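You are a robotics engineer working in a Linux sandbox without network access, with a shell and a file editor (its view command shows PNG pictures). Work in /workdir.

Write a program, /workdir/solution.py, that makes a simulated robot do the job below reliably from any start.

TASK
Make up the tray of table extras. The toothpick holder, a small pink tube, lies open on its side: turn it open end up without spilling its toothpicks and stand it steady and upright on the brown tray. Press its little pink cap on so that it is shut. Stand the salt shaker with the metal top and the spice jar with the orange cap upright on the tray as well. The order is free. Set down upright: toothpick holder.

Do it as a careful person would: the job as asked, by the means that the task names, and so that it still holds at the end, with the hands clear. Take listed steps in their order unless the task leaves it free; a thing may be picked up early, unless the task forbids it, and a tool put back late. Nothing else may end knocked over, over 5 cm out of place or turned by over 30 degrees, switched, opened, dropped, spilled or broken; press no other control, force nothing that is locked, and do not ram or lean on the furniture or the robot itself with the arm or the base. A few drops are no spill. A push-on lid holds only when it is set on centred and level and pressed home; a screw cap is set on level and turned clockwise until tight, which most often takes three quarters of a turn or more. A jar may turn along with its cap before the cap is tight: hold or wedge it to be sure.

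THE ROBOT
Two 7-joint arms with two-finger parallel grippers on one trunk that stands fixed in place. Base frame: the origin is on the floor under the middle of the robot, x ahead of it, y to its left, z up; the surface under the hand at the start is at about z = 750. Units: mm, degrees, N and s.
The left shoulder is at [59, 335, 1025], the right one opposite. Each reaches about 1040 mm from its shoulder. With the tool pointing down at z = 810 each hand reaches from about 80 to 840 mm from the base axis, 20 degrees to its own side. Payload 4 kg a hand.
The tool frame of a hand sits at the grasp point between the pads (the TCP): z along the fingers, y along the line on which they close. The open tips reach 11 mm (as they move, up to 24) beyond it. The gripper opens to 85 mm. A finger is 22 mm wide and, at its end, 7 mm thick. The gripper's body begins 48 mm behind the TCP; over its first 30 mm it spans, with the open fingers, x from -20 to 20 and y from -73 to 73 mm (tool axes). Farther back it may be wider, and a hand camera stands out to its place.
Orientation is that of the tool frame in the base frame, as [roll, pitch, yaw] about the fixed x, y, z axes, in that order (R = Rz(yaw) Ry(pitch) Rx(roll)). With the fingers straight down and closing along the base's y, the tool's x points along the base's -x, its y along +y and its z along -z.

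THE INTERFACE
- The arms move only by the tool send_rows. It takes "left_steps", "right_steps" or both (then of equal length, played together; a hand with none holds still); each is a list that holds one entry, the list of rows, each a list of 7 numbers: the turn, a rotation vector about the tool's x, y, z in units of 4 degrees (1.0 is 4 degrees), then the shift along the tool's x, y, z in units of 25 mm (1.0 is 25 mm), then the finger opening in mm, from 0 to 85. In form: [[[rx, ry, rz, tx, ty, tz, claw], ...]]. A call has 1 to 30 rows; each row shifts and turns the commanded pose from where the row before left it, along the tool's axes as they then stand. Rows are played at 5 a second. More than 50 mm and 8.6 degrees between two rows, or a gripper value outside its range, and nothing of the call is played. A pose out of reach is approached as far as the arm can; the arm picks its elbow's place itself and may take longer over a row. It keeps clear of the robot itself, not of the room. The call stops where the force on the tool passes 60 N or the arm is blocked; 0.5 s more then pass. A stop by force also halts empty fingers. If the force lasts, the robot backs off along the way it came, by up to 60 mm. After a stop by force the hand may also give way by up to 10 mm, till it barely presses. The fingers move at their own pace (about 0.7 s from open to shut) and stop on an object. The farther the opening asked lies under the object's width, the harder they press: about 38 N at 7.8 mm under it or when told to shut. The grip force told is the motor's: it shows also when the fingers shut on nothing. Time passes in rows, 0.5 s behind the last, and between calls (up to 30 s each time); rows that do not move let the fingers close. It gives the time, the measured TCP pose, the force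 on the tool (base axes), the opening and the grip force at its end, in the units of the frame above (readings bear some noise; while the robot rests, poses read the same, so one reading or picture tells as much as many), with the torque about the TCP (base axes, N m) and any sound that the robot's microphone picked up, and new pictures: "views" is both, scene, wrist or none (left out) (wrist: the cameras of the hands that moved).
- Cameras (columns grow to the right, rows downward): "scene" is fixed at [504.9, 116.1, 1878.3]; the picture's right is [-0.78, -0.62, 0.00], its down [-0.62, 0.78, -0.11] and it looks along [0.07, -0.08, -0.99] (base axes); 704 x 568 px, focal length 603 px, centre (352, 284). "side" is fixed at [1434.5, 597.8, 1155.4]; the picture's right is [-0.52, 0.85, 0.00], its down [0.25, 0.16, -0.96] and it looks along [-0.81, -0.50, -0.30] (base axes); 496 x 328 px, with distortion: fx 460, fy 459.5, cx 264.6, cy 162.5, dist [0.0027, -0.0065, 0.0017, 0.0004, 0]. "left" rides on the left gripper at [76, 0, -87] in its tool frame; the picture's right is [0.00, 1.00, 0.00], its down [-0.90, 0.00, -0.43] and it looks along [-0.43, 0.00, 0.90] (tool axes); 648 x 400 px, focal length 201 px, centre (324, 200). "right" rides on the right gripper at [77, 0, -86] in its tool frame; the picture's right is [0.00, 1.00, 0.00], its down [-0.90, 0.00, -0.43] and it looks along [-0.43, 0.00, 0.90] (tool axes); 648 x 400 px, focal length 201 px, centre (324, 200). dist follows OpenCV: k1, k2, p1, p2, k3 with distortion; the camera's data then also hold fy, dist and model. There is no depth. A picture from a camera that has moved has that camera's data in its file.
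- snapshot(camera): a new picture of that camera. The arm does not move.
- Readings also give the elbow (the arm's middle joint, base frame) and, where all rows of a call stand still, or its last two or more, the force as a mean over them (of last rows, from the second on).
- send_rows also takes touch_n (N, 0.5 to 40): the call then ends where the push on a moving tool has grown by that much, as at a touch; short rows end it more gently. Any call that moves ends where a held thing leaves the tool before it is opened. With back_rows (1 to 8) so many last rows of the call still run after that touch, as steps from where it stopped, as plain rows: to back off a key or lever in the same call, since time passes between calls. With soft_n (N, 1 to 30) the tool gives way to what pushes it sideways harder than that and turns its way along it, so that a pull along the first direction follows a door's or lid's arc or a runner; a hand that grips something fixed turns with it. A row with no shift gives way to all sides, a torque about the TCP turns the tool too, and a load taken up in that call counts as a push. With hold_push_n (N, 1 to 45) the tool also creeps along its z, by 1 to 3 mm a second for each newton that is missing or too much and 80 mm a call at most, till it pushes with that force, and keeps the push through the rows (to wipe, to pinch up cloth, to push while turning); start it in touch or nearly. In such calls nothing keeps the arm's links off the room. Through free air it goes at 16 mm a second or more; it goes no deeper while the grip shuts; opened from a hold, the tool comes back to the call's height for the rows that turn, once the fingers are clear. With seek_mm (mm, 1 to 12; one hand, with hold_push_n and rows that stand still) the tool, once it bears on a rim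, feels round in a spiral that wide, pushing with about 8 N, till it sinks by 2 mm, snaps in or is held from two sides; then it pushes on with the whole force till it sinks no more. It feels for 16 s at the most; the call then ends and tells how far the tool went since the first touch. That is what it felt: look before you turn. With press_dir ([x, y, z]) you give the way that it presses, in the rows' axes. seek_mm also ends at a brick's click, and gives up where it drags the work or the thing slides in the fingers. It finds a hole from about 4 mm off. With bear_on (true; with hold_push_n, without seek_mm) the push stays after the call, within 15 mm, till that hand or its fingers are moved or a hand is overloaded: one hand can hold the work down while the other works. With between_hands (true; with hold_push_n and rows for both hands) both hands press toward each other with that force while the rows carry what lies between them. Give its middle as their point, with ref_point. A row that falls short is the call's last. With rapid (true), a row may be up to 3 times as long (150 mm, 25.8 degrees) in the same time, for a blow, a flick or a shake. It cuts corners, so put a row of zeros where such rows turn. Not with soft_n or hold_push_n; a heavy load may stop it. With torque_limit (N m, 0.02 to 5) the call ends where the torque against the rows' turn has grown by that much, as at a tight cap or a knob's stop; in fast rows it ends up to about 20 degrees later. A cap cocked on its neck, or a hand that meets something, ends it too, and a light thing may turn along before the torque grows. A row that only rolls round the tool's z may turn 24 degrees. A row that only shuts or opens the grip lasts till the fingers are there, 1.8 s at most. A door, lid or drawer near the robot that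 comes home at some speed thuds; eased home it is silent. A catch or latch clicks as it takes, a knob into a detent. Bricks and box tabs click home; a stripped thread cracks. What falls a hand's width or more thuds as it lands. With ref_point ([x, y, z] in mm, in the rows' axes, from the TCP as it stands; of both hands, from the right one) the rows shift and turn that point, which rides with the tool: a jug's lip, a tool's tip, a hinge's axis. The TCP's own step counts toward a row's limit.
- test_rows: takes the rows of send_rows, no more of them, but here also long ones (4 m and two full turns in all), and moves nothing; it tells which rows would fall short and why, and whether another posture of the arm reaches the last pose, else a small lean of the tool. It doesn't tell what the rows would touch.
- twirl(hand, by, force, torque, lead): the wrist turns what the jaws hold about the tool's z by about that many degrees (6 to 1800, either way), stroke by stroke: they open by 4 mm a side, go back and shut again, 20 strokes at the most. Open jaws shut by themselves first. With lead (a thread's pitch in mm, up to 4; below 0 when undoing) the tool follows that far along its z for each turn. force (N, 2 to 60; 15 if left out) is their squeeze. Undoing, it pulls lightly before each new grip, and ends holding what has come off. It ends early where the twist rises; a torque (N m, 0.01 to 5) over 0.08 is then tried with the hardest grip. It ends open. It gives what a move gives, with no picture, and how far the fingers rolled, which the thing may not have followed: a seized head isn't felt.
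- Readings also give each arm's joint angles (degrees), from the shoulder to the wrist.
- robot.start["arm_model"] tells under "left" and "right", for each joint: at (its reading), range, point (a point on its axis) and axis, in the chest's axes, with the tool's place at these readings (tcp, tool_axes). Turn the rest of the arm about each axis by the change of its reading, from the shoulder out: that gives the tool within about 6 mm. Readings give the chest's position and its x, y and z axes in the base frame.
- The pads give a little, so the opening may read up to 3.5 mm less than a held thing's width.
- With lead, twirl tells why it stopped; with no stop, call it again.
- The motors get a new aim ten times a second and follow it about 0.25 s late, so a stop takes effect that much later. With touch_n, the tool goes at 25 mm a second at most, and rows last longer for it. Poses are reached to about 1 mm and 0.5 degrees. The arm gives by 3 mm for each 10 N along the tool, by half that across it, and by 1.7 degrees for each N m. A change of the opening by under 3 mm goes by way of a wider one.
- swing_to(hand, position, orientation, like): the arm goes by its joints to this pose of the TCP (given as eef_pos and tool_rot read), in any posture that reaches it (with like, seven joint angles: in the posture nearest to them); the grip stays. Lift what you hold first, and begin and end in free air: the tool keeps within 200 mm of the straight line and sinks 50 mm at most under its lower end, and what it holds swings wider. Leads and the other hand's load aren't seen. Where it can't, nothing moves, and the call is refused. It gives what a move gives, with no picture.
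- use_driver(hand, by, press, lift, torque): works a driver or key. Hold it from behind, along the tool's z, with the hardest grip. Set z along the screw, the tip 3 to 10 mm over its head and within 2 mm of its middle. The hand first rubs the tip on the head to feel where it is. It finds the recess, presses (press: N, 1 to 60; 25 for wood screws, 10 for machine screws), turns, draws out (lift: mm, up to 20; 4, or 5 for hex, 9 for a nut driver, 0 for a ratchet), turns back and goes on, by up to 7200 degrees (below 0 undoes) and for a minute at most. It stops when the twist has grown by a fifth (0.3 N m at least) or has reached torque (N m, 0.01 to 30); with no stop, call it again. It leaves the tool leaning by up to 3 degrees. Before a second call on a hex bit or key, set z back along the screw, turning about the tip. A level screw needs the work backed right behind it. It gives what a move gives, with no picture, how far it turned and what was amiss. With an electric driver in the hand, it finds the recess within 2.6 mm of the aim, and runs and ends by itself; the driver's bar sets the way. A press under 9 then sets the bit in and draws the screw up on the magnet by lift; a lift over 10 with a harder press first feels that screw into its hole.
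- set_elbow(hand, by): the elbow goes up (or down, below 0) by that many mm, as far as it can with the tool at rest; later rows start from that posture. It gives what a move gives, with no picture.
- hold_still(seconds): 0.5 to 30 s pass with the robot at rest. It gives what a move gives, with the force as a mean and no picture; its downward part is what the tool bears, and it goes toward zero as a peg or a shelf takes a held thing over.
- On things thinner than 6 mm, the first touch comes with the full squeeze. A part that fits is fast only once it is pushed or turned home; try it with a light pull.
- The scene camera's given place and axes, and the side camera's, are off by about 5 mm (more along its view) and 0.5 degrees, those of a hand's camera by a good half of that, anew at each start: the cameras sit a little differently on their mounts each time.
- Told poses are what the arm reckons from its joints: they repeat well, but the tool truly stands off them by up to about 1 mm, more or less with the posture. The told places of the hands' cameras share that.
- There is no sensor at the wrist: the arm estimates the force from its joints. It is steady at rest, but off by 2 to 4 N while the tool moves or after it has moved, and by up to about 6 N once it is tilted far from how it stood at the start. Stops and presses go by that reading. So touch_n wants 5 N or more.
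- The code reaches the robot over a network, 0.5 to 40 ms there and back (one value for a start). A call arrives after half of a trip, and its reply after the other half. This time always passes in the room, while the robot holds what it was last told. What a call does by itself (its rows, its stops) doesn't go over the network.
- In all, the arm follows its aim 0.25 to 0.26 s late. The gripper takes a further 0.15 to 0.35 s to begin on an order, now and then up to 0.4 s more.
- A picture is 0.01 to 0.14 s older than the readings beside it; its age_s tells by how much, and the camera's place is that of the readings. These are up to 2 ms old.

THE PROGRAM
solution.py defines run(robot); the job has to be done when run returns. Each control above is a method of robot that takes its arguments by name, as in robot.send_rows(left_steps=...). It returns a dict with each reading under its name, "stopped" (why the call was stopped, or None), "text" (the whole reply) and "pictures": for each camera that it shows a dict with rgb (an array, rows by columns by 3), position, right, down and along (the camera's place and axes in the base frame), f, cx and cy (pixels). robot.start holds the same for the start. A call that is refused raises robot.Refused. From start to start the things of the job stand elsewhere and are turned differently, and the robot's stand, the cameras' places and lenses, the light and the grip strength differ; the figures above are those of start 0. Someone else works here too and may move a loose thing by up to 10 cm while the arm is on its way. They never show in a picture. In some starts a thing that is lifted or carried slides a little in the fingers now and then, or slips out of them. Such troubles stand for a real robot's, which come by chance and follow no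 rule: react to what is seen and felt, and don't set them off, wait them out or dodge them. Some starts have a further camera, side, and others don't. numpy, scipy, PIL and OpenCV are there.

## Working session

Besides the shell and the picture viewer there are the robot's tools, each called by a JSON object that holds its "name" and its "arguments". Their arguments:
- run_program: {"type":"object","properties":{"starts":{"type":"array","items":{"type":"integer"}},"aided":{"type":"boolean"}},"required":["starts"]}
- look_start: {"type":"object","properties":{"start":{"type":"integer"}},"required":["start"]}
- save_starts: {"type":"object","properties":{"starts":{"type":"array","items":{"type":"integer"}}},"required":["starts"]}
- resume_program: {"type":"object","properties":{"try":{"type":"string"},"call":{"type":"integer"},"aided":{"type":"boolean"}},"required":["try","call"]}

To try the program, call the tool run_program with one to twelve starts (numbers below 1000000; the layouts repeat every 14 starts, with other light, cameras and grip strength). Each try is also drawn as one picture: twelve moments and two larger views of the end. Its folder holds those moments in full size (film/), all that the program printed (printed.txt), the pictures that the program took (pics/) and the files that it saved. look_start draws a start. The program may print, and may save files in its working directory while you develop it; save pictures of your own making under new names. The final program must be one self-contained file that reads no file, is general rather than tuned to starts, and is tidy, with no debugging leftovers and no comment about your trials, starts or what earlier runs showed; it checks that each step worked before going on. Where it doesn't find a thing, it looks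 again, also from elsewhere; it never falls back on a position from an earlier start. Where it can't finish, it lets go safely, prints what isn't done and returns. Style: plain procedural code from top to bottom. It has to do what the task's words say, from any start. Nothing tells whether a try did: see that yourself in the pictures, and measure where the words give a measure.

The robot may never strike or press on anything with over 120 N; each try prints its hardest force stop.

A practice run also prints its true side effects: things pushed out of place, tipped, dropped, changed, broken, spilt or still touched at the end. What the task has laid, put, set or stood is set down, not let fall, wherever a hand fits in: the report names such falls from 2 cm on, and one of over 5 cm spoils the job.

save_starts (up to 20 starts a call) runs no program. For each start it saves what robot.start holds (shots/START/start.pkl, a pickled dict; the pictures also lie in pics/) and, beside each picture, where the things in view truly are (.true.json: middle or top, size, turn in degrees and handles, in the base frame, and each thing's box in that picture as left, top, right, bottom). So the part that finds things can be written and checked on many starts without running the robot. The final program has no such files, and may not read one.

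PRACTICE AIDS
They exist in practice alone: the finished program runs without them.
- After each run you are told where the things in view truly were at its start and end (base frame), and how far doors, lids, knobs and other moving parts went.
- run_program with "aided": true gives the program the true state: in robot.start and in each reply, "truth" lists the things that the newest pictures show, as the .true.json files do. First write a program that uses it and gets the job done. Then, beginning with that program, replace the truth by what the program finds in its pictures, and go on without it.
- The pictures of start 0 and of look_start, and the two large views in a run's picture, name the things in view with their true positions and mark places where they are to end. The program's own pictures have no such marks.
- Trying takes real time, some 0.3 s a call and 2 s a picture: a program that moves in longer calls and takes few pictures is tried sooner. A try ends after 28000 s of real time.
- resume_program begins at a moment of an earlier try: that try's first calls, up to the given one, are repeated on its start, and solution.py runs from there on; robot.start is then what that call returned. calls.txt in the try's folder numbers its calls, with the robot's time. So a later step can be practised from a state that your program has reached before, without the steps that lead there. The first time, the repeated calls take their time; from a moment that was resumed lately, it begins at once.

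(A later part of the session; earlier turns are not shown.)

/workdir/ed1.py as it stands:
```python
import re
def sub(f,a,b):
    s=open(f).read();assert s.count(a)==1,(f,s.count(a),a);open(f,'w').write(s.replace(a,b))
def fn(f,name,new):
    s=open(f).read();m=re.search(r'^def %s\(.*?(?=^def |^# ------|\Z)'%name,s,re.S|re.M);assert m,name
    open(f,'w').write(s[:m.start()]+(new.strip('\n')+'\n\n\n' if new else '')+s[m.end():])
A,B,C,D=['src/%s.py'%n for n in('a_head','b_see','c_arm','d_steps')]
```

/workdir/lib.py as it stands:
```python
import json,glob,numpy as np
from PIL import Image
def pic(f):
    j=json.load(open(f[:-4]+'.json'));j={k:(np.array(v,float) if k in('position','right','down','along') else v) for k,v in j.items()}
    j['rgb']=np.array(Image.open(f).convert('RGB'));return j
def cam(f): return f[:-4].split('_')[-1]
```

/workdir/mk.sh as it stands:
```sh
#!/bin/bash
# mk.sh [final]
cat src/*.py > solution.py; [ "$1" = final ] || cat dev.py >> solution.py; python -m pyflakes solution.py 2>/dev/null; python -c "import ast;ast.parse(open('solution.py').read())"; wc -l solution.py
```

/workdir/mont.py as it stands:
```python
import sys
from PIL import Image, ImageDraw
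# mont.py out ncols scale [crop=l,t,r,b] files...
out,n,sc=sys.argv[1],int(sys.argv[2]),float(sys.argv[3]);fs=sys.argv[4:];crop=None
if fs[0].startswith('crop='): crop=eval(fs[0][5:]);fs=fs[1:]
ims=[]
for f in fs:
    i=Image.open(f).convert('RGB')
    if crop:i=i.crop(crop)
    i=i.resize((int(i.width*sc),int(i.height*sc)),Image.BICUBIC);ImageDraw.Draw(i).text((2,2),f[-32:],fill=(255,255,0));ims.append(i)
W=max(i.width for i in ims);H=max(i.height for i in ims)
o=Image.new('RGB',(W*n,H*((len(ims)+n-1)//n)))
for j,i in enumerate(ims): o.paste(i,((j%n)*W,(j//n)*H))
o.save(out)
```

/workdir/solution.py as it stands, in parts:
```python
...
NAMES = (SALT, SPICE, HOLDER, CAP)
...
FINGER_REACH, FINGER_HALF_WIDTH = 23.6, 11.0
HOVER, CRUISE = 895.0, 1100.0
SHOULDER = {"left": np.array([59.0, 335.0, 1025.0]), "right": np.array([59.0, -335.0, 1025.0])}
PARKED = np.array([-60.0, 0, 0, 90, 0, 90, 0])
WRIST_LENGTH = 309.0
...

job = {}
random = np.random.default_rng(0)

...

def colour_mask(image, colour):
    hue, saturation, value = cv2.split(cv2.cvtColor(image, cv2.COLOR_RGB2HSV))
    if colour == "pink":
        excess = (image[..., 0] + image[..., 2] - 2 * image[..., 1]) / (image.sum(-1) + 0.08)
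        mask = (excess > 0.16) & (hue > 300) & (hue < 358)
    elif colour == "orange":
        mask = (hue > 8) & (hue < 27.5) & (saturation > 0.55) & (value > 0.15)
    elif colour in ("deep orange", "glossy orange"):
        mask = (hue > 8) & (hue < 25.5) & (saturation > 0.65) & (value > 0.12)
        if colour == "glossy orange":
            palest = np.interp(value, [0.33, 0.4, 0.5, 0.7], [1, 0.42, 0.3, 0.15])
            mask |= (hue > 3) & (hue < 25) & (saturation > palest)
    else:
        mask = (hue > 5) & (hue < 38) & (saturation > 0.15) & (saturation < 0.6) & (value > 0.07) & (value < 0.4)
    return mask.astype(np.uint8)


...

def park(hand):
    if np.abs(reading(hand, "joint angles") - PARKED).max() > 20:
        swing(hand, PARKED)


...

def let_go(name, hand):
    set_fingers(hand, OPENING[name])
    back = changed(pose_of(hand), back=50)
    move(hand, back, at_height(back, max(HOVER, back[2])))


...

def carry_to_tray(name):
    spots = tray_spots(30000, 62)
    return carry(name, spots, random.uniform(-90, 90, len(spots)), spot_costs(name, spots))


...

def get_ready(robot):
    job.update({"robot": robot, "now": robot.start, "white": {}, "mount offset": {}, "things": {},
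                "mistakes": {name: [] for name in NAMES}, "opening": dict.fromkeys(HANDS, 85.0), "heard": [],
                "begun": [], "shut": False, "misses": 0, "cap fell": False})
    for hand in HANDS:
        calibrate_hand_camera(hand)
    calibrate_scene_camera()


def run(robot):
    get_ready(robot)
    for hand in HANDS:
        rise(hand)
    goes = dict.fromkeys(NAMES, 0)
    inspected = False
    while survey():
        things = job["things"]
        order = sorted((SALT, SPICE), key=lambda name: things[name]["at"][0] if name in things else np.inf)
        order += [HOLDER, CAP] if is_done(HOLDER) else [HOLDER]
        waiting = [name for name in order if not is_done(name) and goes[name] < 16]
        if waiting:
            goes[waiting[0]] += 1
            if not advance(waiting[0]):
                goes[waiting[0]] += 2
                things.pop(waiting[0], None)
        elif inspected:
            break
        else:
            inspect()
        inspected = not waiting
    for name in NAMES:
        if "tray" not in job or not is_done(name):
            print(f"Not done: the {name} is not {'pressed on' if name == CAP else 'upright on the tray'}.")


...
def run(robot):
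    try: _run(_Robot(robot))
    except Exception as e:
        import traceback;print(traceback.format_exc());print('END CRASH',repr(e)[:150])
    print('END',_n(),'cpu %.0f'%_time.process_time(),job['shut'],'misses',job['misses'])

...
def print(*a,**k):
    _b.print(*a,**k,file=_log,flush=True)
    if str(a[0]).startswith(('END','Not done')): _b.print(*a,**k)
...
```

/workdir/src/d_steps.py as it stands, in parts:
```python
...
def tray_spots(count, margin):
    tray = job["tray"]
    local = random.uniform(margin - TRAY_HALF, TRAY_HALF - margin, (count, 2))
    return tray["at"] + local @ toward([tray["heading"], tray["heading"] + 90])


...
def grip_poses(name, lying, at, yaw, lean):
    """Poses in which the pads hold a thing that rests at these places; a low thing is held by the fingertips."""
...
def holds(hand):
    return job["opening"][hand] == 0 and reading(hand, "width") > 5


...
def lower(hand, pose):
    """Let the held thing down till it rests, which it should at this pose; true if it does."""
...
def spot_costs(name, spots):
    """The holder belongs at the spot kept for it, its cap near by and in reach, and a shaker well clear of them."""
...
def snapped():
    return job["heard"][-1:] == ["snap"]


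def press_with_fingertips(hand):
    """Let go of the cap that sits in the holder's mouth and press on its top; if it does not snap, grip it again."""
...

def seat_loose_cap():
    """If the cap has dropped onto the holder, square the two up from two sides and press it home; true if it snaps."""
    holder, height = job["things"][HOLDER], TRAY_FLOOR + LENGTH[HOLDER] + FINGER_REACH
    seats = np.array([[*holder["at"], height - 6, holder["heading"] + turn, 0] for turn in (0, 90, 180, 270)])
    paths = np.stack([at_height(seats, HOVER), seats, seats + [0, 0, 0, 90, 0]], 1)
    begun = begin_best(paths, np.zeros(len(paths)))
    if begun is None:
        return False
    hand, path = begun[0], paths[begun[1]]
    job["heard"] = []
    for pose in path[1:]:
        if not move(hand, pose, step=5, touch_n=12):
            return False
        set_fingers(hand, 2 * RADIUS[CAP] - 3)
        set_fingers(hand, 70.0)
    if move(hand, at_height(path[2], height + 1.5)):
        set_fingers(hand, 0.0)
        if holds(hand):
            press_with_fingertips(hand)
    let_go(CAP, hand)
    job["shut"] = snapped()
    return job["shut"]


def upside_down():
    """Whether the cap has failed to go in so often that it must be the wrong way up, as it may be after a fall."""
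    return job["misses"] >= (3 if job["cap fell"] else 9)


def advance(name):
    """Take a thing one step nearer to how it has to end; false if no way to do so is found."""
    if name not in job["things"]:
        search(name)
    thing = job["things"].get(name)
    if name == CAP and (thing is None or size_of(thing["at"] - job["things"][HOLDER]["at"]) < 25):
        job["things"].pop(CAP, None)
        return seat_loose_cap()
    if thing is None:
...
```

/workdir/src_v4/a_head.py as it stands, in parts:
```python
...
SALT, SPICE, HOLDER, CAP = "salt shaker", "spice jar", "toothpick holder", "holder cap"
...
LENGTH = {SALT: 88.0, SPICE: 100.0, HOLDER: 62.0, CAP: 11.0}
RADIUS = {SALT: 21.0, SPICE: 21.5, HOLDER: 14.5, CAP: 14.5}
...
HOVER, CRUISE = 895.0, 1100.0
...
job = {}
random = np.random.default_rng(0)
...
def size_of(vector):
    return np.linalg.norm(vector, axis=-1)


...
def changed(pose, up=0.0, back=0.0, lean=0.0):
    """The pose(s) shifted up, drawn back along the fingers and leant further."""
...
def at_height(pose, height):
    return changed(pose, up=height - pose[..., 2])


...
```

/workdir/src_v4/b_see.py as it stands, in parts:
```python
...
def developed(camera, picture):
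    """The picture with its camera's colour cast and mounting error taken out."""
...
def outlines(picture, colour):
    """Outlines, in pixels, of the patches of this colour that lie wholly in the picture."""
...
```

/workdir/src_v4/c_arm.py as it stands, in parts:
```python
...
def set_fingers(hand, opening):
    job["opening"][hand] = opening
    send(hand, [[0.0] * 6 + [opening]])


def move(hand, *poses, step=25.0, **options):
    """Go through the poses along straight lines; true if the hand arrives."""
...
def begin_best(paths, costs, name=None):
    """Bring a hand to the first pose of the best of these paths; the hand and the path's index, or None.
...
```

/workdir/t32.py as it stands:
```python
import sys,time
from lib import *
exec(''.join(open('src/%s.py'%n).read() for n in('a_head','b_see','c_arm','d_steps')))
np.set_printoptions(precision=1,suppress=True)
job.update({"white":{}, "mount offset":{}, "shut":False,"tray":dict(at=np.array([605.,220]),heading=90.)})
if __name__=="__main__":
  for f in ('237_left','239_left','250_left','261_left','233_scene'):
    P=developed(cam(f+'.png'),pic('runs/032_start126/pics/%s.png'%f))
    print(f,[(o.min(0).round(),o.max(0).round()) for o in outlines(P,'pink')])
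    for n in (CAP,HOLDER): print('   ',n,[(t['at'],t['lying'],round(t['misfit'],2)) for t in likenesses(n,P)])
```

```bash
cd /workdir; cat > ed10.py <<'EOF'
from ed1 import *
sub(D,'''def get_ready(robot):
''','''def get_ready(robot):
    """Begin the record of the job and calibrate the cameras from the first pictures."""
''')
sub(D,'''def run(robot):
''','''def run(robot):
    """Survey the table, take one step with the first unfinished thing, and so on; end with a close inspection."""
''')
sub(D,'''    goes = dict.fromkeys(NAMES, 0)
    inspected = False
''','''    goes = dict.fromkeys(NAMES, 0)
    inspected = False
''')
sub(D,"goes[name] < 16]","goes[name] < MOST_GOES]")
sub(A,'''HOVER, CRUISE = 895.0, 1100.0
''','''HOVER, CRUISE = 895.0, 1100.0
MOST_GOES = 16
''')
sub(A,'''job = {}
''','''job = {}  # What is known so far: the last readings, the tray, the things and the state of the cap.
''')
sub(D,'''def carry_to_tray(name):
''','''def carry_to_tray(name):
    """Carry a standing thing to a good place on the tray."""
''')
sub(D,'''def let_go(name, hand):
''','''def let_go(name, hand):
    """Open the fingers and draw the hand back and up."""
''')
sub(C,'''def park(hand):
''','''def park(hand):
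    """Take the arm out of the scene camera's view and of the other arm's way."""
''')
sub(B,'''def colour_mask(image, colour):
''','''def colour_mask(image, colour):
    """The pixels that are pink, one of three kinds of orange, or else brown."""
''')
EOF
python ed10.py; ./mk.sh final; cat > chk.py <<'EOF'
import ast,builtins,collections
s=open('solution.py').read();t=ast.parse(s)
loads=collections.Counter(n.id for n in ast.walk(t) if isinstance(n,ast.Name) and isinstance(n.ctx,ast.Load))
top=set()
for n in t.body:
    if isinstance(n,ast.FunctionDef): top.add(n.name)
    elif isinstance(n,ast.Assign): top|={x.id for g in n.targets for x in ast.walk(g) if isinstance(x,ast.Name)}
    elif isinstance(n,(ast.Import,ast.ImportFrom)): top|={a.asname or a.name for a in n.names}
print('unused top',[n for n in top if not loads[n]])
for f in t.body:
    if isinstance(f,ast.FunctionDef):
        st={n.id for n in ast.walk(f) if isinstance(n,ast.Name) and isinstance(n.ctx,ast.Store)}|{a.arg for n in ast.walk(f) if isinstance(n,ast.arguments) for a in n.args+[x for x in (n.vararg,n.kwarg) if x]}|{n.name for n in ast.walk(f) if isinstance(n,ast.FunctionDef)}
        ld={n.id for n in ast.walk(f) if isinstance(n,ast.Name) and isinstance(n.ctx,ast.Load)}
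        u=st-ld-{'_',f.name};un=ld-st-top-set(dir(builtins));sh=(st&top)-{f.name}
        if u or un or sh: print(f.name,'unused',u,'undefined',un,'shadows',sh)
print('long',[i+1 for i,l in enumerate(s.split('\n')) if len(l)>120], 'blank3', s.count('\n\n\n\n'))
EOF
python chk.py; tail -c 200 solution.py | cat -A | tail -4; grep -n "#" solution.py
```

```text
1280 solution.py
unused top ['run']
move unused set() undefined {'step'} shadows set()
long [] blank3 0
ted = not waiting$
    for name in NAMES:$
        if "tray" not in job or not is_done(name):$
            print(f"Not done: the {name} is not {'pressed on' if name == CAP else 'upright on the tray'}.")$
28:# Rings (height over the foot, half width) round the part of each thing that has its telltale colour.
46:job = {}  # What is known so far: the last readings, the tray, the things and the state of the cap.
50:# ---------------------------------------------------------------- geometry
131:# ---------------------------------------------------------------- pictures
415:# ---------------------------------------------------------------- moving the arms
554:# ---------------------------------------------------------------- choosing a path
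676:# ---------------------------------------------------------------- finding the things
831:# ---------------------------------------------------------------- picking up and setting down
1013:# ---------------------------------------------------------------- the steps of the job
```

{"name": "run_program", "arguments": {"starts": [1001,1002,1003,1004,1005,1006,1007,1008,1009,1010,1011,1012]}}

```text
start 1001: the program ran to its end; ended at 393 s after 207 calls; force stops 0; side effects: none; picture: runs/042_start1001/film.png
truly, at the start (base frame, mm): toothpick holder middle [821.0, 111.0, 764.0], turned 135.0 degrees; canteen tray middle [704.0, -191.0, 761.0], turned 6.0 degrees; salt shaker middle [214.0, 102.0, 794.0], turned -143.0 degrees; spice jar middle [327.0, -37.0, 800.0], turned 64.0 degrees; jug lid middle [618.0, 352.0, 970.0], turned -152.0 degrees; chicken scrap middle [470.0, 182.0, 765.0], turned 63.0 degrees; chicken bone middle [455.0, 189.0, 766.0], turned 38.0 degrees; chicken scrap middle [449.0, 209.0, 767.0], turned 110.0 degrees; chicken scrap middle [428.0, 195.0, 765.0], turned 75.0 degrees; flatbread piece middle [435.0, 192.0, 758.0]; bread plate middle [425.0, 205.0, 764.0], turned 100.0 degrees; serving spoon middle [383.0, 207.0, 780.0], turned 55.0 degrees; water jug middle [640.0, 364.0, 859.0], turned -152.0 degrees; holder cap middle [640.0, 90.0, 755.0], turned 90.0 degrees; lid middle [327.0, -37.0, 844.0], turned 64.0 degrees; potato piece middle [373.0, 397.0, 777.0], turned 52.0 degrees
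truly, at the end (base frame, mm): toothpick holder middle [687.0, -155.0, 785.0], turned 102.0 degrees; canteen tray middle [704.0, -191.0, 761.0], turned 6.0 degrees; salt shaker middle [848.0, -213.0, 798.0], turned 150.0 degrees; spice jar middle [568.0, -292.0, 804.0], turned 103.0 degrees; jug lid middle [549.0, 520.0, 997.0], turned -178.0 degrees; small bowl middle [288.0, -515.0, 781.0], turned 90.0 degrees; tub lid middle [275.0, 600.0, 754.0], turned 98.0 degrees; tumbler middle [265.0, -400.0, 796.0], turned 90.0 degrees; mug middle [435.0, -525.0, 797.0], turned -70.0 degrees; chicken piece middle [344.0, 416.0, 776.0], turned 152.0 degrees; food tub middle [351.0, 395.0, 788.0], turned 128.0 degrees; chicken piece middle [342.0, 378.0, 777.0], turned 130.0 degrees; potato piece middle [373.0, 397.0, 777.0], turned 52.0 degrees; underplate middle [348.0, 391.0, 764.0], turned 110.0 degrees

start 1002: the program ran to its end; ended at 382 s after 196 calls; force stops 0; side effects: none; picture: runs/042_start1002/film.png
truly, at the start (base frame, mm): toothpick holder middle [429.0, -161.0, 764.0], turned -45.0 degrees; canteen tray middle [548.0, 138.0, 761.0], turned -99.0 degrees; salt shaker middle [860.0, -83.0, 794.0], turned -143.0 degrees; spice jar middle [972.0, -82.0, 800.0], turned 146.0 degrees; jug lid middle [632.0, -402.0, 970.0], turned 28.0 degrees; water jug middle [610.0, -414.0, 859.0], turned 28.0 degrees; curry plate middle [446.0, -317.0, 764.0], turned -50.0 degrees; holder cap middle [610.0, -140.0, 755.0], turned -90.0 degrees; jug lid middle [701.0, -570.0, 997.0], turned 2.0 degrees; yoghurt plate middle [446.0, -505.0, 764.0], turned -15.0 degrees; chicken scrap middle [780.0, -232.0, 765.0], turned -117.0 degrees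; water jug middle [679.0, -571.0, 869.0], turned 2.0 degrees; chicken bone middle [795.0, -239.0, 766.0], turned -142.0 degrees; chicken scrap middle [801.0, -259.0, 767.0], turned -70.0 degrees
truly, at the end (base frame, mm): toothpick holder middle [527.0, 51.0, 785.0], turned -123.0 degrees; canteen tray middle [548.0, 138.0, 761.0], turned -99.0 degrees; salt shaker middle [485.0, 269.0, 798.0], turned 168.0 degrees; spice jar middle [633.0, 276.0, 804.0], turned -159.0 degrees; yoghurt plate middle [446.0, -505.0, 764.0], turned -15.0 degrees

start 1003: the program ran to its end; ended at 373 s after 188 calls; force stops 0; side effects: none; picture: runs/042_start1003/film.png
truly, at the start (base frame, mm): toothpick holder middle [379.0, -111.0, 764.0], turned -45.0 degrees; canteen tray middle [440.0, 182.0, 761.0], turned 101.0 degrees; salt shaker middle [680.0, 131.0, 794.0], turned -16.0 degrees; spice jar middle [957.0, 62.0, 800.0], turned 29.0 degrees; jug lid middle [582.0, -352.0, 970.0], turned 28.0 degrees; water jug middle [560.0, -364.0, 859.0], turned 28.0 degrees; holder cap middle [560.0, -90.0, 755.0], turned -90.0 degrees; curry plate middle [396.0, -267.0, 764.0], turned -50.0 degrees; chicken scrap middle [730.0, -182.0, 765.0], turned -117.0 degrees; chicken bone middle [745.0, -189.0, 766.0], turned -142.0 degrees; chicken scrap middle [751.0, -209.0, 767.0], turned -70.0 degrees; flatbread piece middle [765.0, -192.0, 758.0]; chicken scrap middle [772.0, -195.0, 765.0], turned -105.0 degrees; bread plate middle [775.0, -205.0, 764.0], turned -80.0 degrees; jug lid middle [651.0, -520.0, 997.0], turned 2.0 degrees; yoghurt plate middle [396.0, -455.0, 764.0], turned -15.0 degrees
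truly, at the end (base frame, mm): toothpick holder middle [516.0, 102.0, 785.0], turned -125.0 degrees; canteen tray middle [440.0, 182.0, 761.0], turned 101.0 degrees; salt shaker middle [347.0, 282.0, 798.0], turned 8.0 degrees; spice jar middle [469.0, 345.0, 804.0], turned 1.0 degrees; yoghurt plate middle [396.0, -455.0, 764.0], turned -15.0 degrees; paper scrap middle [425.0, -697.0, 751.0], its own corners [[428.0, -663.0, 750.0], [392.0, -705.0, 750.0], [423.0, -731.0, 750.0], [458.0, -689.0, 750.0]], 100% lying open

start 1004: the program ran to its end; ended at 373 s after 193 calls; force stops 0; side effects: none; picture: runs/042_start1004/film.png
truly, at the start (base frame, mm): toothpick holder middle [479.0, -161.0, 764.0], turned -45.0 degrees; canteen tray middle [543.0, 204.0, 761.0], turned -85.0 degrees; salt shaker middle [969.0, -44.0, 794.0], turned -71.0 degrees; spice jar middle [987.0, 81.0, 800.0], turned -62.0 degrees; holder cap middle [660.0, -140.0, 755.0], turned -90.0 degrees; curry plate middle [496.0, -317.0, 764.0], turned -50.0 degrees; jug lid middle [682.0, -402.0, 970.0], turned 28.0 degrees; water jug middle [660.0, -414.0, 859.0], turned 28.0 degrees; chicken scrap middle [830.0, -232.0, 765.0], turned -117.0 degrees; chicken bone middle [845.0, -239.0, 766.0], turned -142.0 degrees; chicken scrap middle [851.0, -259.0, 767.0], turned -70.0 degrees; yoghurt plate middle [496.0, -505.0, 764.0], turned -15.0 degrees; flatbread piece middle [865.0, -242.0, 758.0]; chicken scrap middle [872.0, -245.0, 765.0], turned -105.0 degrees; bread plate middle [875.0, -255.0, 764.0], turned -80.0 degrees
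truly, at the end (base frame, mm): toothpick holder middle [476.0, 53.0, 785.0], turned -114.0 degrees; canteen tray middle [543.0, 204.0, 761.0], turned -85.0 degrees; salt shaker middle [565.0, 321.0, 798.0], turned -51.0 degrees; spice jar middle [624.0, 225.0, 804.0], turned -2.0 degrees

start 1005: the program ran to its end; ended at 355 s after 175 calls; force stops 0; side effects: none; picture: runs/042_start1005/film.png
truly, at the start (base frame, mm): toothpick holder middle [429.0, -211.0, 764.0], turned -45.0 degrees; canteen tray middle [626.0, 93.0, 761.0], turned 8.0 degrees; salt shaker middle [722.0, -139.0, 794.0], turned 142.0 degrees; spice jar middle [904.0, 240.0, 800.0], turned -92.0 degrees; jug lid middle [632.0, -452.0, 970.0], turned 28.0 degrees; curry plate middle [446.0, -367.0, 764.0], turned -50.0 degrees; water jug middle [610.0, -464.0, 859.0], turned 28.0 degrees; holder cap middle [610.0, -190.0, 755.0], turned -90.0 degrees; yoghurt plate middle [446.0, -555.0, 764.0], turned -15.0 degrees; chicken scrap middle [780.0, -282.0, 765.0], turned -117.0 degrees; jug lid middle [701.0, -620.0, 997.0], turned 2.0 degrees; chicken bone middle [795.0, -289.0, 766.0], turned -142.0 degrees; chicken scrap middle [801.0, -309.0, 767.0], turned -70.0 degrees; flatbread piece middle [815.0, -292.0, 758.0]; chicken scrap middle [822.0, -295.0, 765.0], turned -105.0 degrees; water jug middle [679.0, -621.0, 869.0], turned 2.0 degrees
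truly, at the end (base frame, mm): toothpick holder middle [519.0, -9.0, 785.0], turned -109.0 degrees; canteen tray middle [626.0, 93.0, 761.0], turned 8.0 degrees; salt shaker middle [763.0, 175.0, 798.0], turned 162.0 degrees; spice jar middle [751.0, 40.0, 804.0], turned -162.0 degrees; yoghurt plate middle [446.0, -555.0, 764.0], turned -15.0 degrees

start 1006: the program ran to its end; ended at 331 s after 177 calls; force stops 0; side effects: none; picture: runs/042_start1006/film.png
truly, at the start (base frame, mm): toothpick holder middle [821.0, 111.0, 764.0], turned 135.0 degrees; canteen tray middle [691.0, -162.0, 761.0], turned 90.0 degrees; salt shaker middle [581.0, 171.0, 794.0], turned 131.0 degrees; spice jar middle [226.0, -142.0, 800.0], turned -65.0 degrees; jug lid middle [617.0, 353.0, 970.0], turned -152.0 degrees; chicken scrap middle [449.0, 209.0, 767.0], turned 110.0 degrees; chicken bone middle [455.0, 189.0, 766.0], turned 38.0 degrees; chicken scrap middle [470.0, 182.0, 765.0], turned 63.0 degrees; water jug middle [640.0, 364.0, 859.0], turned -152.0 degrees; chicken scrap middle [428.0, 195.0, 765.0], turned 75.0 degrees; bread plate middle [425.0, 205.0, 764.0], turned 100.0 degrees; flatbread piece middle [435.0, 192.0, 758.0]; serving spoon middle [383.0, 207.0, 780.0], turned 56.0 degrees; jug lid middle [549.0, 520.0, 997.0], turned -178.0 degrees; lid middle [226.0, -142.0, 844.0], turned -65.0 degrees; potato piece middle [373.0, 397.0, 777.0], turned 52.0 degrees
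truly, at the end (base frame, mm): toothpick holder middle [614.0, -62.0, 785.0], turned 121.0 degrees; canteen tray middle [691.0, -162.0, 761.0], turned 90.0 degrees; salt shaker middle [696.0, -313.0, 798.0], turned 47.0 degrees; spice jar middle [778.0, -284.0, 804.0], turned -154.0 degrees; jug lid middle [549.0, 520.0, 997.0], turned -178.0 degrees; small bowl middle [288.0, -515.0, 781.0], turned 90.0 degrees; tub lid middle [275.0, 600.0, 754.0], turned 98.0 degrees; tumbler middle [265.0, -400.0, 796.0], turned 90.0 degrees; mug middle [435.0, -525.0, 797.0], turned -70.0 degrees; chicken piece middle [343.0, 416.0, 776.0], turned 152.0 degrees; food tub middle [351.0, 395.0, 788.0], turned 129.0 degrees; chicken piece middle [342.0, 378.0, 777.0], turned 130.0 degrees; potato piece middle [373.0, 397.0, 777.0], turned 52.0 degrees; underplate middle [348.0, 391.0, 764.0], turned 110.0 degrees

start 1007: the program ran to its end; ended at 418 s after 209 calls; force stops 0; side effects: none; picture: runs/042_start1007/film.png
truly, at the start (base frame, mm): toothpick holder middle [379.0, -211.0, 764.0], turned -45.0 degrees; canteen tray middle [431.0, 139.0, 761.0], turned -95.0 degrees; salt shaker middle [845.0, 10.0, 794.0], turned 156.0 degrees; spice jar middle [892.0, 207.0, 800.0], turned -77.0 degrees; holder cap middle [560.0, -190.0, 755.0], turned -90.0 degrees; jug lid middle [582.0, -452.0, 970.0], turned 28.0 degrees; water jug middle [560.0, -464.0, 859.0], turned 28.0 degrees; curry plate middle [396.0, -367.0, 764.0], turned -50.0 degrees; chicken scrap middle [730.0, -282.0, 765.0], turned -117.0 degrees; chicken bone middle [745.0, -289.0, 766.0], turned -142.0 degrees; chicken scrap middle [751.0, -309.0, 767.0], turned -70.0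 degrees; tumbler middle [630.0, 445.0, 796.0], turned -90.0 degrees; flatbread piece middle [765.0, -292.0, 758.0]; chicken scrap middle [772.0, -295.0, 765.0], turned -105.0 degrees; bread plate middle [775.0, -305.0, 764.0], turned -80.0 degrees; serving spoon middle [817.0, -307.0, 780.0], turned -125.0 degrees
truly, at the end (base frame, mm): toothpick holder middle [477.0, 14.0, 785.0], turned -133.0 degrees; canteen tray middle [431.0, 139.0, 761.0], turned -95.0 degrees; salt shaker middle [513.0, 279.0, 798.0], turned -159.0 degrees; spice jar middle [407.0, 183.0, 804.0], turned -160.0 degrees; jug lid middle [582.0, -452.0, 970.0], turned 28.0 degrees; yoghurt plate middle [396.0, -555.0, 764.0], turned -15.0 degrees

start 1008: the program ran to its end; ended at 403 s after 211 calls; force stops 0; side effects: none; picture: runs/042_start1008/film.png
truly, at the start (base frame, mm): toothpick holder middle [479.0, -161.0, 764.0], turned -45.0 degrees; canteen tray middle [606.0, 224.0, 761.0], turned 90.0 degrees; salt shaker middle [888.0, -100.0, 794.0], turned -84.0 degrees; spice jar middle [1013.0, 260.0, 800.0], turned 6.0 degrees; curry plate middle [496.0, -317.0, 764.0], turned -50.0 degrees; tumbler middle [730.0, 495.0, 796.0], turned -90.0 degrees; jug lid middle [682.0, -402.0, 970.0], turned 28.0 degrees; holder cap middle [660.0, -140.0, 755.0], turned -90.0 degrees; water jug middle [660.0, -414.0, 859.0], turned 28.0 degrees; mug middle [865.0, 475.0, 797.0], turned 110.0 degrees; teaspoon middle [695.0, 630.0, 757.0], turned -84.0 degrees
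truly, at the end (base frame, mm): toothpick holder middle [546.0, 282.0, 785.0], turned -92.0 degrees; canteen tray middle [606.0, 224.0, 761.0], turned 90.0 degrees; salt shaker middle [691.0, 329.0, 798.0], turned -72.0 degrees; spice jar middle [672.0, 231.0, 804.0], turned 71.0 degrees

start 1009: the program ran to its end; ended at 376 s after 189 calls; force stops 0; side effects: none; picture: runs/042_start1009/film.png
truly, at the start (base frame, mm): toothpick holder middle [429.0, -161.0, 764.0], turned -45.0 degrees; canteen tray middle [539.0, 73.0, 761.0], turned 5.0 degrees; salt shaker middle [930.0, 147.0, 794.0], turned 25.0 degrees; spice jar middle [941.0, -89.0, 800.0], turned -154.0 degrees; jug lid middle [632.0, -402.0, 970.0], turned 28.0 degrees; curry plate middle [446.0, -317.0, 764.0], turned -50.0 degrees; water jug middle [610.0, -414.0, 859.0], turned 28.0 degrees; holder cap middle [610.0, -140.0, 755.0], turned -90.0 degrees; chicken scrap middle [780.0, -232.0, 765.0], turned -117.0 degrees; yoghurt plate middle [446.0, -505.0, 764.0], turned -15.0 degrees; chicken bone middle [795.0, -239.0, 766.0], turned -142.0 degrees; bread crumb middle [760.0, 350.0, 752.0], turned -90.0 degrees; chicken scrap middle [801.0, -259.0, 767.0], turned -70.0 degrees; tumbler middle [680.0, 495.0, 796.0], turned -90.0 degrees; flatbread piece middle [815.0, -242.0, 758.0]; chicken scrap middle [822.0, -245.0, 765.0], turned -105.0 degrees
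truly, at the end (base frame, mm): toothpick holder middle [517.0, 2.0, 785.0], turned -108.0 degrees; canteen tray middle [539.0, 73.0, 761.0], turned 5.0 degrees; salt shaker middle [675.0, 169.0, 798.0], turned 20.0 degrees; spice jar middle [383.0, 155.0, 804.0], turned 164.0 degrees; yoghurt plate middle [446.0, -505.0, 764.0], turned -15.0 degrees

start 1010: the program ran to its end; ended at 392 s after 196 calls; force stops 0; side effects: none; picture: runs/042_start1010/film.png
truly, at the start (base frame, mm): toothpick holder middle [429.0, -161.0, 764.0], turned -45.0 degrees; canteen tray middle [505.0, 202.0, 761.0], turned 82.0 degrees; salt shaker middle [781.0, 38.0, 794.0], turned 65.0 degrees; spice jar middle [940.0, 239.0, 800.0], turned -173.0 degrees; holder cap middle [610.0, -140.0, 755.0], turned -90.0 degrees; jug lid middle [632.0, -402.0, 970.0], turned 28.0 degrees; curry plate middle [446.0, -317.0, 764.0], turned -50.0 degrees; water jug middle [610.0, -414.0, 859.0], turned 28.0 degrees; tumbler middle [680.0, 495.0, 796.0], turned -90.0 degrees
truly, at the end (base frame, mm): toothpick holder middle [502.0, 106.0, 785.0], turned -120.0 degrees; canteen tray middle [505.0, 202.0, 761.0], turned 82.0 degrees; salt shaker middle [616.0, 337.0, 798.0], turned 113.0 degrees; spice jar middle [462.0, 328.0, 804.0], turned 102.0 degrees; yoghurt plate middle [446.0, -505.0, 764.0], turned -15.0 degrees

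start 1011: the program ran to its end; ended at 1013 s after 504 calls; force stops 0; side effects: none; picture: runs/042_start1011/film.png
truly, at the start (base frame, mm): toothpick holder middle [379.0, -161.0, 764.0], turned -45.0 degrees; canteen tray middle [520.0, 170.0, 761.0], turned -90.0 degrees; salt shaker middle [890.0, 122.0, 794.0], turned -30.0 degrees; spice jar middle [815.0, 247.0, 800.0], turned 166.0 degrees; jug lid middle [582.0, -402.0, 970.0], turned 28.0 degrees; holder cap middle [560.0, -140.0, 755.0], turned -90.0 degrees; water jug middle [560.0, -414.0, 859.0], turned 28.0 degrees; curry plate middle [396.0, -317.0, 764.0], turned -50.0 degrees; chicken scrap middle [730.0, -232.0, 765.0], turned -117.0 degrees; chicken bone middle [745.0, -239.0, 766.0], turned -142.0 degrees; chicken scrap middle [751.0, -259.0, 767.0], turned -70.0 degrees; flatbread piece middle [765.0, -242.0, 758.0]; chicken scrap middle [772.0, -245.0, 765.0], turned -105.0 degrees; bread plate middle [775.0, -255.0, 764.0], turned -80.0 degrees; serving spoon middle [817.0, -257.0, 780.0], turned -125.0 degrees; tumbler middle [630.0, 495.0, 796.0], turned -90.0 degrees
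truly, at the end (base frame, mm): toothpick holder middle [561.0, 31.0, 785.0], turned -130.0 degrees; canteen tray middle [520.0, 170.0, 761.0], turned -90.0 degrees; salt shaker middle [593.0, 245.0, 798.0], turned -58.0 degrees; spice jar middle [461.0, 310.0, 804.0], turned -176.0 degrees; yoghurt plate middle [396.0, -505.0, 764.0], turned -15.0 degrees; jug lid middle [582.0, -402.0, 970.0], turned 28.0 degrees
Not done: the holder cap is not pressed on.

start 1012: the program ran to its end; ended at 398 s after 203 calls; force stops 0; side effects: none; picture: runs/042_start1012/film.png
truly, at the start (base frame, mm): toothpick holder middle [429.0, -111.0, 764.0], turned -45.0 degrees; canteen tray middle [561.0, 242.0, 761.0], turned 86.0 degrees; salt shaker middle [683.0, -51.0, 794.0], turned 166.0 degrees; spice jar middle [891.0, 43.0, 800.0], turned -180.0 degrees; jug lid middle [632.0, -352.0, 970.0], turned 28.0 degrees; water jug middle [610.0, -364.0, 859.0], turned 28.0 degrees; curry plate middle [446.0, -267.0, 764.0], turned -50.0 degrees; holder cap middle [610.0, -90.0, 755.0], turned -90.0 degrees; jug lid middle [701.0, -520.0, 997.0], turned 2.0 degrees; chicken scrap middle [780.0, -182.0, 765.0], turned -117.0 degrees; yoghurt plate middle [446.0, -455.0, 764.0], turned -15.0 degrees; chicken bone middle [795.0, -189.0, 766.0], turned -142.0 degrees; chicken scrap middle [801.0, -209.0, 767.0], turned -70.0 degrees; flatbread piece middle [815.0, -192.0, 758.0]; chicken scrap middle [822.0, -195.0, 765.0], turned -105.0 degrees; water jug middle [679.0, -521.0, 869.0], turned 2.0 degrees
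truly, at the end (base frame, mm): toothpick holder middle [487.0, 185.0, 785.0], turned -92.0 degrees; canteen tray middle [561.0, 242.0, 761.0], turned 86.0 degrees; salt shaker middle [607.0, 352.0, 798.0], turned 147.0 degrees; spice jar middle [643.0, 225.0, 804.0], turned -147.0 degrees
```

```bash
cd /workdir; cp solution.py sol_final1.py; rm -rf src_v5; cp -r src src_v5; ls runs/042_start1011; ls runs/042_start1011/pics | grep png | sed 's/.png//' | tr '\n' ' '; echo; grep snapshot runs/042_start1011/calls.txt | awk '{printf "%s:%s ",$1,$2}'
```

```text
calls.txt
film
film.png
pics
printed.txt
solution.py
000_left 000_right 000_scene 000_side 013_scene 019_left 021_left 044_left 050_scene 054_left 057_left 070_scene 074_left 076_left 096_left 101_scene 107_right 117_left 122_left 124_left 145_left 150_scene 154_left 157_left 173_left 177_scene 181_right 184_right 187_right 197_scene 201_left 203_left 207_left 218_left 220_left 230_scene 234_right 242_left 248_right 252_right 260_left 294_scene 298_left 302_left 308_right 313_right 321_left 354_scene 358_right 365_left 372_right 378_left 411_scene 415_left 419_left 425_right 431_right 441_left 476_scene 479_left 484_left 490_right 495_right 502_left 534_scene 538_right 542_right 549_left 553_scene 
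9:26.7 13:45.1 15:47.8 34:72.3 38:82.2 41:98.5 43:101.1 54:120.5 57:138.1 59:140.7 76:165.3 80:173.4 85:188.9 93:212.0 97:227.1 99:230.5 118:256.3 122:265.6 126:277.5 128:280.6 143:299.6 147:308.3 151:321.3 153:324.5 156:329.9 165:345.2 169:358.2 171:361.7 174:366.9 185:377.8 187:379.7 196:398.2 200:408.7 207:423.0 213:433.6 217:440.3 224:454.1 256:515.9 260:525.8 264:531.5 270:542.1 274:549.0 282:566.5 313:622.9 317:631.9 324:645.4 330:656.5 336:670.8 367:732.7 371:741.1 375:746.7 381:757.2 387:769.2 396:789.8 429:857.1 432:864.3 437:873.1 443:885.5 448:893.7 454:906.0 485:968.2 489:979.0 493:987.2 500:1004.9 504:1012.5 
```

View /workdir/runs/042_start1011/film.png

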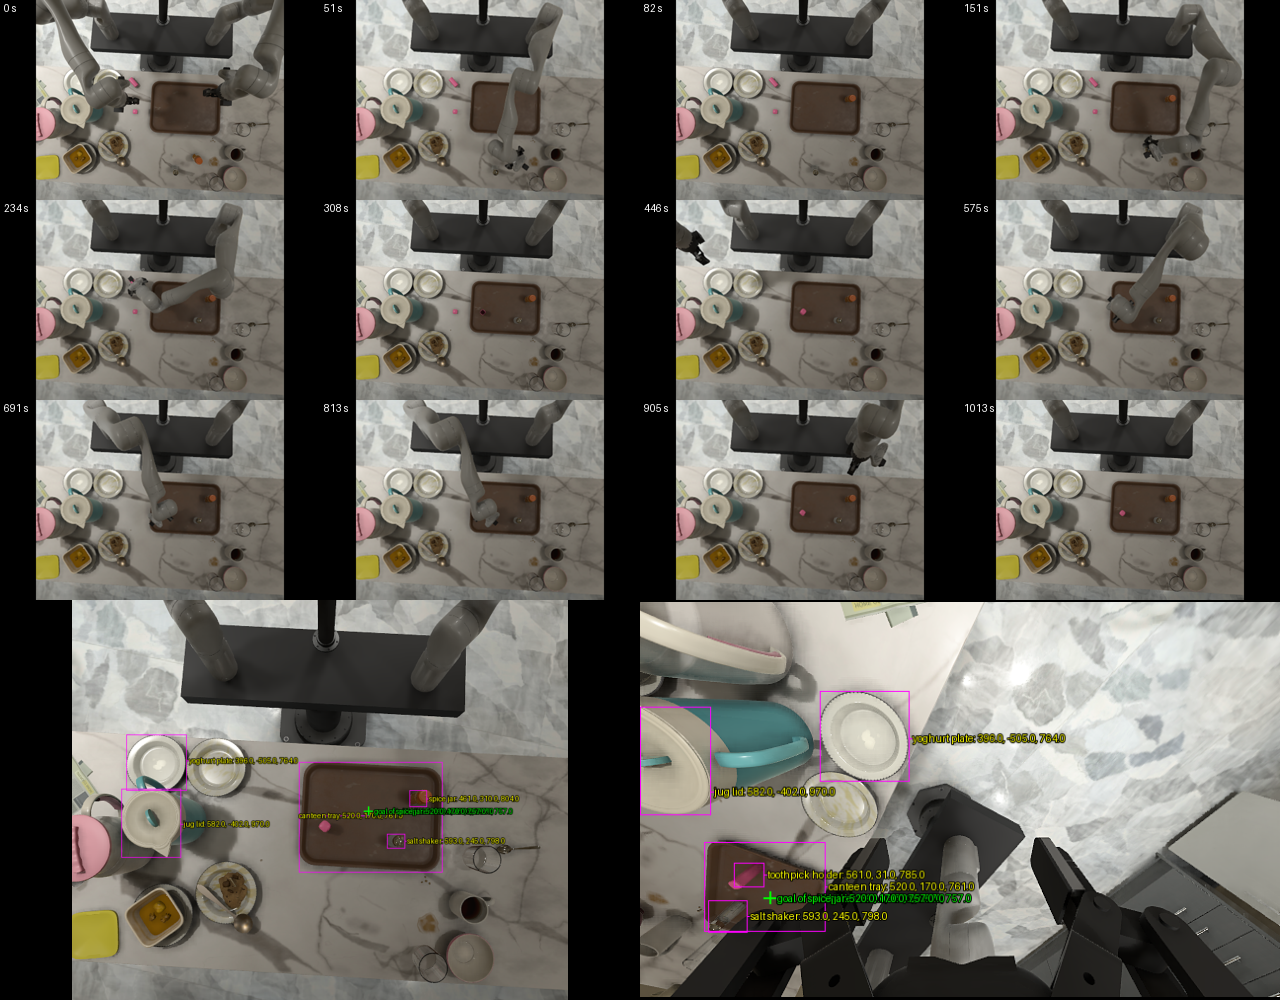

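```bash
cd /workdir; P=runs/042_start1011/pics; rm -f v/m.png; python mont.py v/m.png 3 0.68 $P/184_right.png $P/187_right.png $P/203_left.png $P/207_left.png $P/218_left.png $P/220_left.png $P/234_right.png $P/260_left.png $P/549_left.png; sed -n 186,256p runs/042_start1011/calls.txt | awk '{printf "%s:%s:%s ",$1,$2,substr($4,1,5)}'
```

```text
186:379.7:send_ 187:379.7:snaps 188:382.9:send_ 189:385.4:send_ 190:386.5:send_ 191:387.8:send_ 192:389.1:send_ 193:391.6:send_ 194:394.9:swing 195:398.2:swing 196:398.2:snaps 197:404.6:swing 198:407.1:swing 199:408.7:send_ 200:408.7:snaps 201:411.0:send_ 202:413.7:swing 203:416.3:swing 204:418.3:swing 205:421.1:swing 206:423.0:send_ 207:423.0:snaps 208:424.9:send_ 209:427.2:swing 210:429.4:swing 211:432.5:swing 212:433.6:send_ 213:433.6:snaps 214:435.9:send_ 215:439.2:swing 216:440.3:send_ 217:440.3:snaps 218:442.9:send_ 219:445.6:swing 220:448.3:swing 221:450.8:swing 222:453.2:swing 223:454.1:send_ 224:454.1:snaps 225:455.7:send_ 226:458.3:swing 227:460.8:swing 228:463.2:swing 229:465.9:swing 230:468.4:send_ 231:471.5:send_ 232:473.0:send_ 233:474.3:send_ 234:477.8:send_ 235:479.3:send_ 236:481.1:send_ 237:481.8:send_ 238:483.1:send_ 239:484.2:send_ 240:484.9:send_ 241:486.8:send_ 242:491.2:send_ 243:491.9:send_ 244:492.6:send_ 245:498.5:send_ 246:499.2:send_ 247:500.5:send_ 248:502.0:send_ 249:503.8:send_ 250:504.9:send_ 251:506.2:send_ 252:507.9:swing 253:510.4:send_ 254:513.3:swing 255:515.9:swing 256:515.9:snaps 
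```

View /workdir/v/m.png

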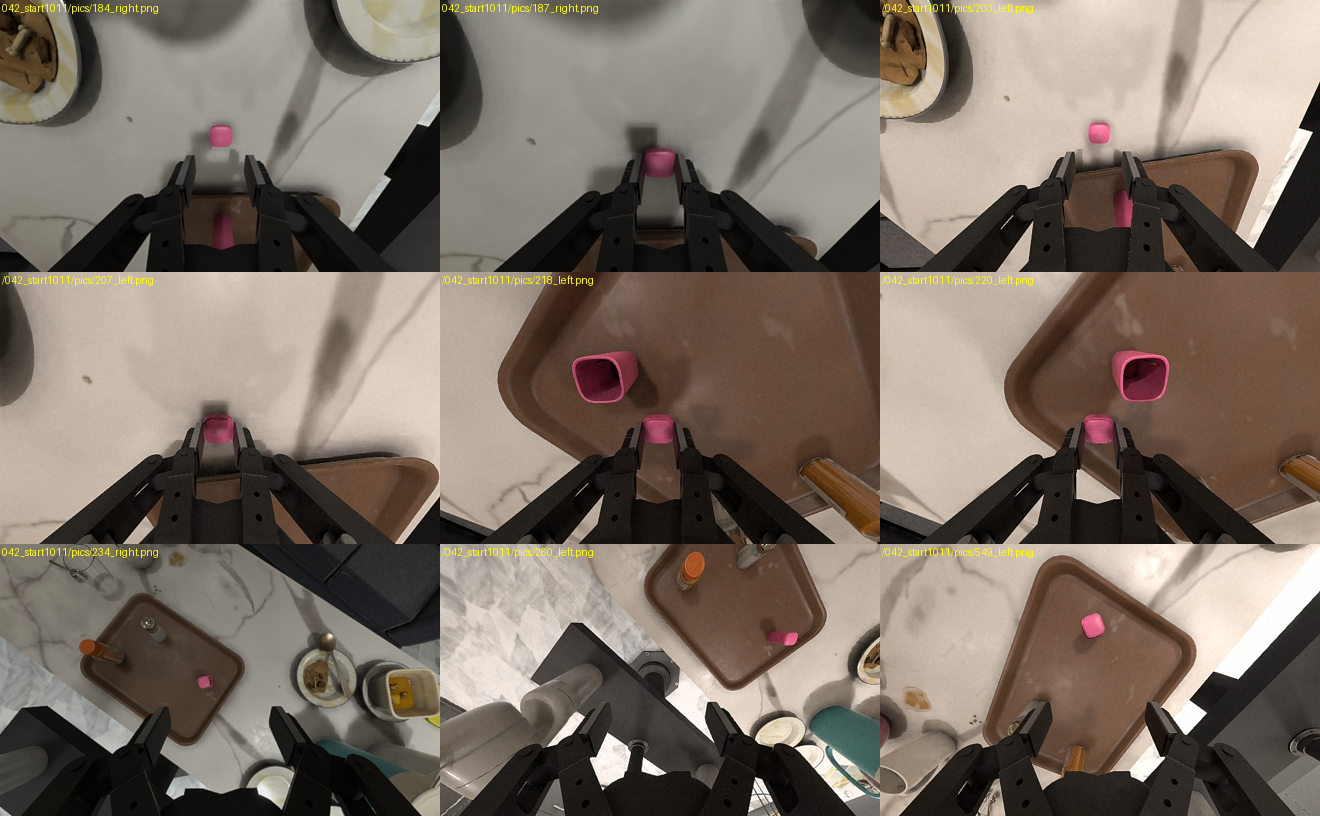

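```bash
cd /workdir; cat > t35.py <<'EOF'
from t32 import *
R='runs/042_start1011/pics/'
ims=[]
for f,c in (('184_right',(325,198)),('187_right',(323,238)),('201_left',None),('203_left',(322,195)),('207_left',(322,232)),('218_left',(322,232)),('234_right',(302,203)),('260_left',(505,140)),('321_left',None),('549_left',(313,120))):
    P=developed(cam(f+'.png'),pic(R+f+'.png'))
    if c is None:
        o=outlines(P,'pink');c=min(o,key=lambda o:size_of(o.mean(0)-[324,180])).mean(0).astype(int)
    im=P['rgb'][c[1]-32:c[1]+32,c[0]-32:c[0]+32];im=cv2.resize(im,None,fx=4,fy=4,interpolation=cv2.INTER_CUBIC);cv2.putText(im,f,(3,14),0,.5,(255,255,0));ims.append(im)
Image.fromarray(np.vstack([np.hstack(ims[:5]),np.hstack(ims[5:])])).save('v/m.png')
EOF
rm -f v/m.png; python t35.py; ./mk.sh
```

```text
1371 solution.py
```

View /workdir/v/m.png

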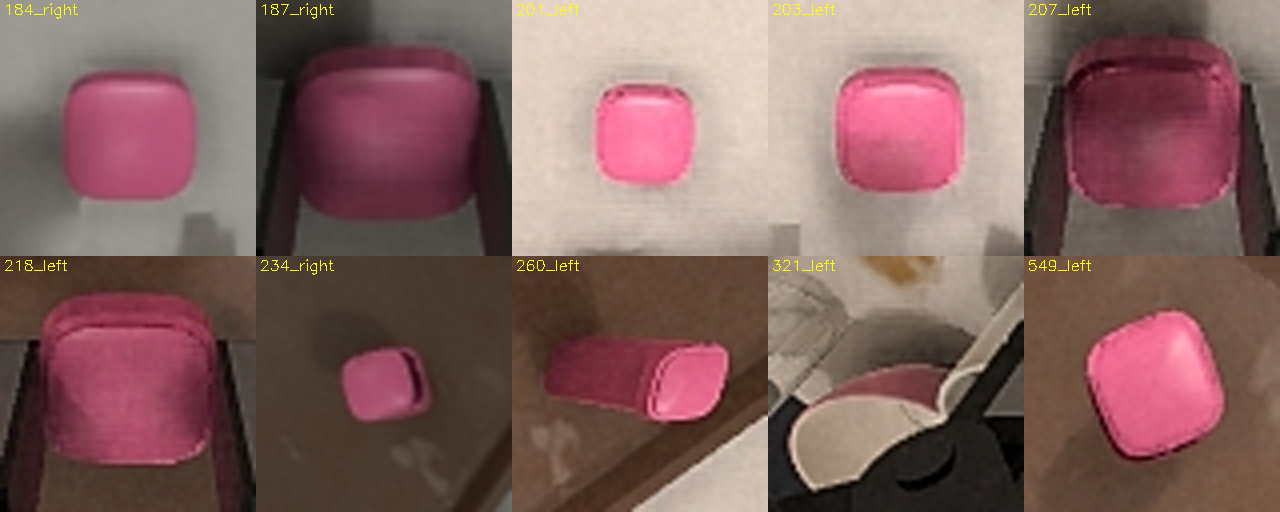

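```bash
cd /workdir; cat > ed11.py <<'EOF'
from ed1 import *
fn(D,'seat_loose_cap','''
def seat_loose_cap():
    """If the cap has dropped onto the holder, square it up from two sides and press it; false if it is not there.

    A cap that will not snap in even then is the wrong way up, and is set down on the tray to be turned over.
    """
    holder, spots = job["things"][HOLDER], tray_spots(2000, 70)
    yaw = holder["heading"] + random.choice([0, 90, 180, 270], len(spots))
    rests = grip_poses(CAP, False, spots, yaw, 0 * yaw)
    seats = changed(grip_poses(CAP, False, holder["at"], yaw, 0 * yaw), up=LENGTH[HOLDER] - 2)
    squeezes = changed(seats, up=-7.5)
    across = squeezes + [0, 0, 0, 90, 0]
    paths = np.stack([at_height(across, HOVER), across, squeezes, seats, changed(seats, up=12),
                      changed(rests, up=LENGTH[HOLDER] + 10), rests, at_height(rests, HOVER)], 1)
    begun = begin_best(paths, spot_costs(CAP, spots))
    if begun is None:
        return False
    hand, path = begun[0], paths[begun[1]]
    job["heard"] = []
    for pose in path[1:3]:
        if not move(hand, pose, step=5, touch_n=12):
            return False
        set_fingers(hand, 2 * RADIUS[CAP] - 3)
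        set_fingers(hand, 70.0)
    if move(hand, path[3]):
        set_fingers(hand, 0.0)
    there = holds(hand)
    if there:
        press_with_fingertips(hand)
        job["shut"] = snapped()
        if not job["shut"]:
            job.update({"cap fell": True, "misses": job["misses"] + 3})
            if move(hand, *path[4:6]) and holds(hand):
                lower(hand, path[6])
    let_go(CAP, hand)
    return there
''')
EOF
python ed11.py; ./mk.sh
```

```text
1384 solution.py
```

{"name": "resume_program", "arguments": {"try": "042_start1011", "call": 196, "aided": true}}

```text
start 1011: the program crashed; ended at 398 s after 1 calls; force stops 0; side effects: none; picture: runs/043_start1011/film.png
truly, at the start (base frame, mm): toothpick holder middle [379.0, -161.0, 764.0], turned -45.0 degrees; canteen tray middle [520.0, 170.0, 761.0], turned -90.0 degrees; salt shaker middle [890.0, 122.0, 794.0], turned -30.0 degrees; spice jar middle [815.0, 247.0, 800.0], turned 166.0 degrees; jug lid middle [582.0, -402.0, 970.0], turned 28.0 degrees; holder cap middle [560.0, -140.0, 755.0], turned -90.0 degrees; water jug middle [560.0, -414.0, 859.0], turned 28.0 degrees; curry plate middle [396.0, -317.0, 764.0], turned -50.0 degrees; chicken scrap middle [730.0, -232.0, 765.0], turned -117.0 degrees; chicken bone middle [745.0, -239.0, 766.0], turned -142.0 degrees; chicken scrap middle [751.0, -259.0, 767.0], turned -70.0 degrees; flatbread piece middle [765.0, -242.0, 758.0]; chicken scrap middle [772.0, -245.0, 765.0], turned -105.0 degrees; bread plate middle [775.0, -255.0, 764.0], turned -80.0 degrees; serving spoon middle [817.0, -257.0, 780.0], turned -125.0 degrees; tumbler middle [630.0, 495.0, 796.0], turned -90.0 degrees
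truly, at the end (base frame, mm): toothpick holder middle [556.0, 31.0, 785.0], turned -130.0 degrees; canteen tray middle [520.0, 170.0, 761.0], turned -90.0 degrees; salt shaker middle [593.0, 244.0, 798.0], turned -58.0 degrees; spice jar middle [460.0, 310.0, 804.0], turned -176.0 degrees; yoghurt plate middle [396.0, -505.0, 764.0], turned -15.0 degrees; jug lid middle [582.0, -402.0, 970.0], turned 28.0 degrees
END CRASH FileNotFoundError(2, 'No such file or directory')
Traceback (most recent call last):
  File "solution.py", line 1376, in run
    print('END',_n(),'cpu %.0f'%_time.process_time(),job['shut'],'misses',job['misses'])
                ~~^^
  File "solution.py", line 1345, in <lambda>
    _n=lambda:'#%d t%.0f'%(job['robot'].n,job['now']['t'])
                           ~~~^^^^^^^^^
KeyError: 'robot'
```

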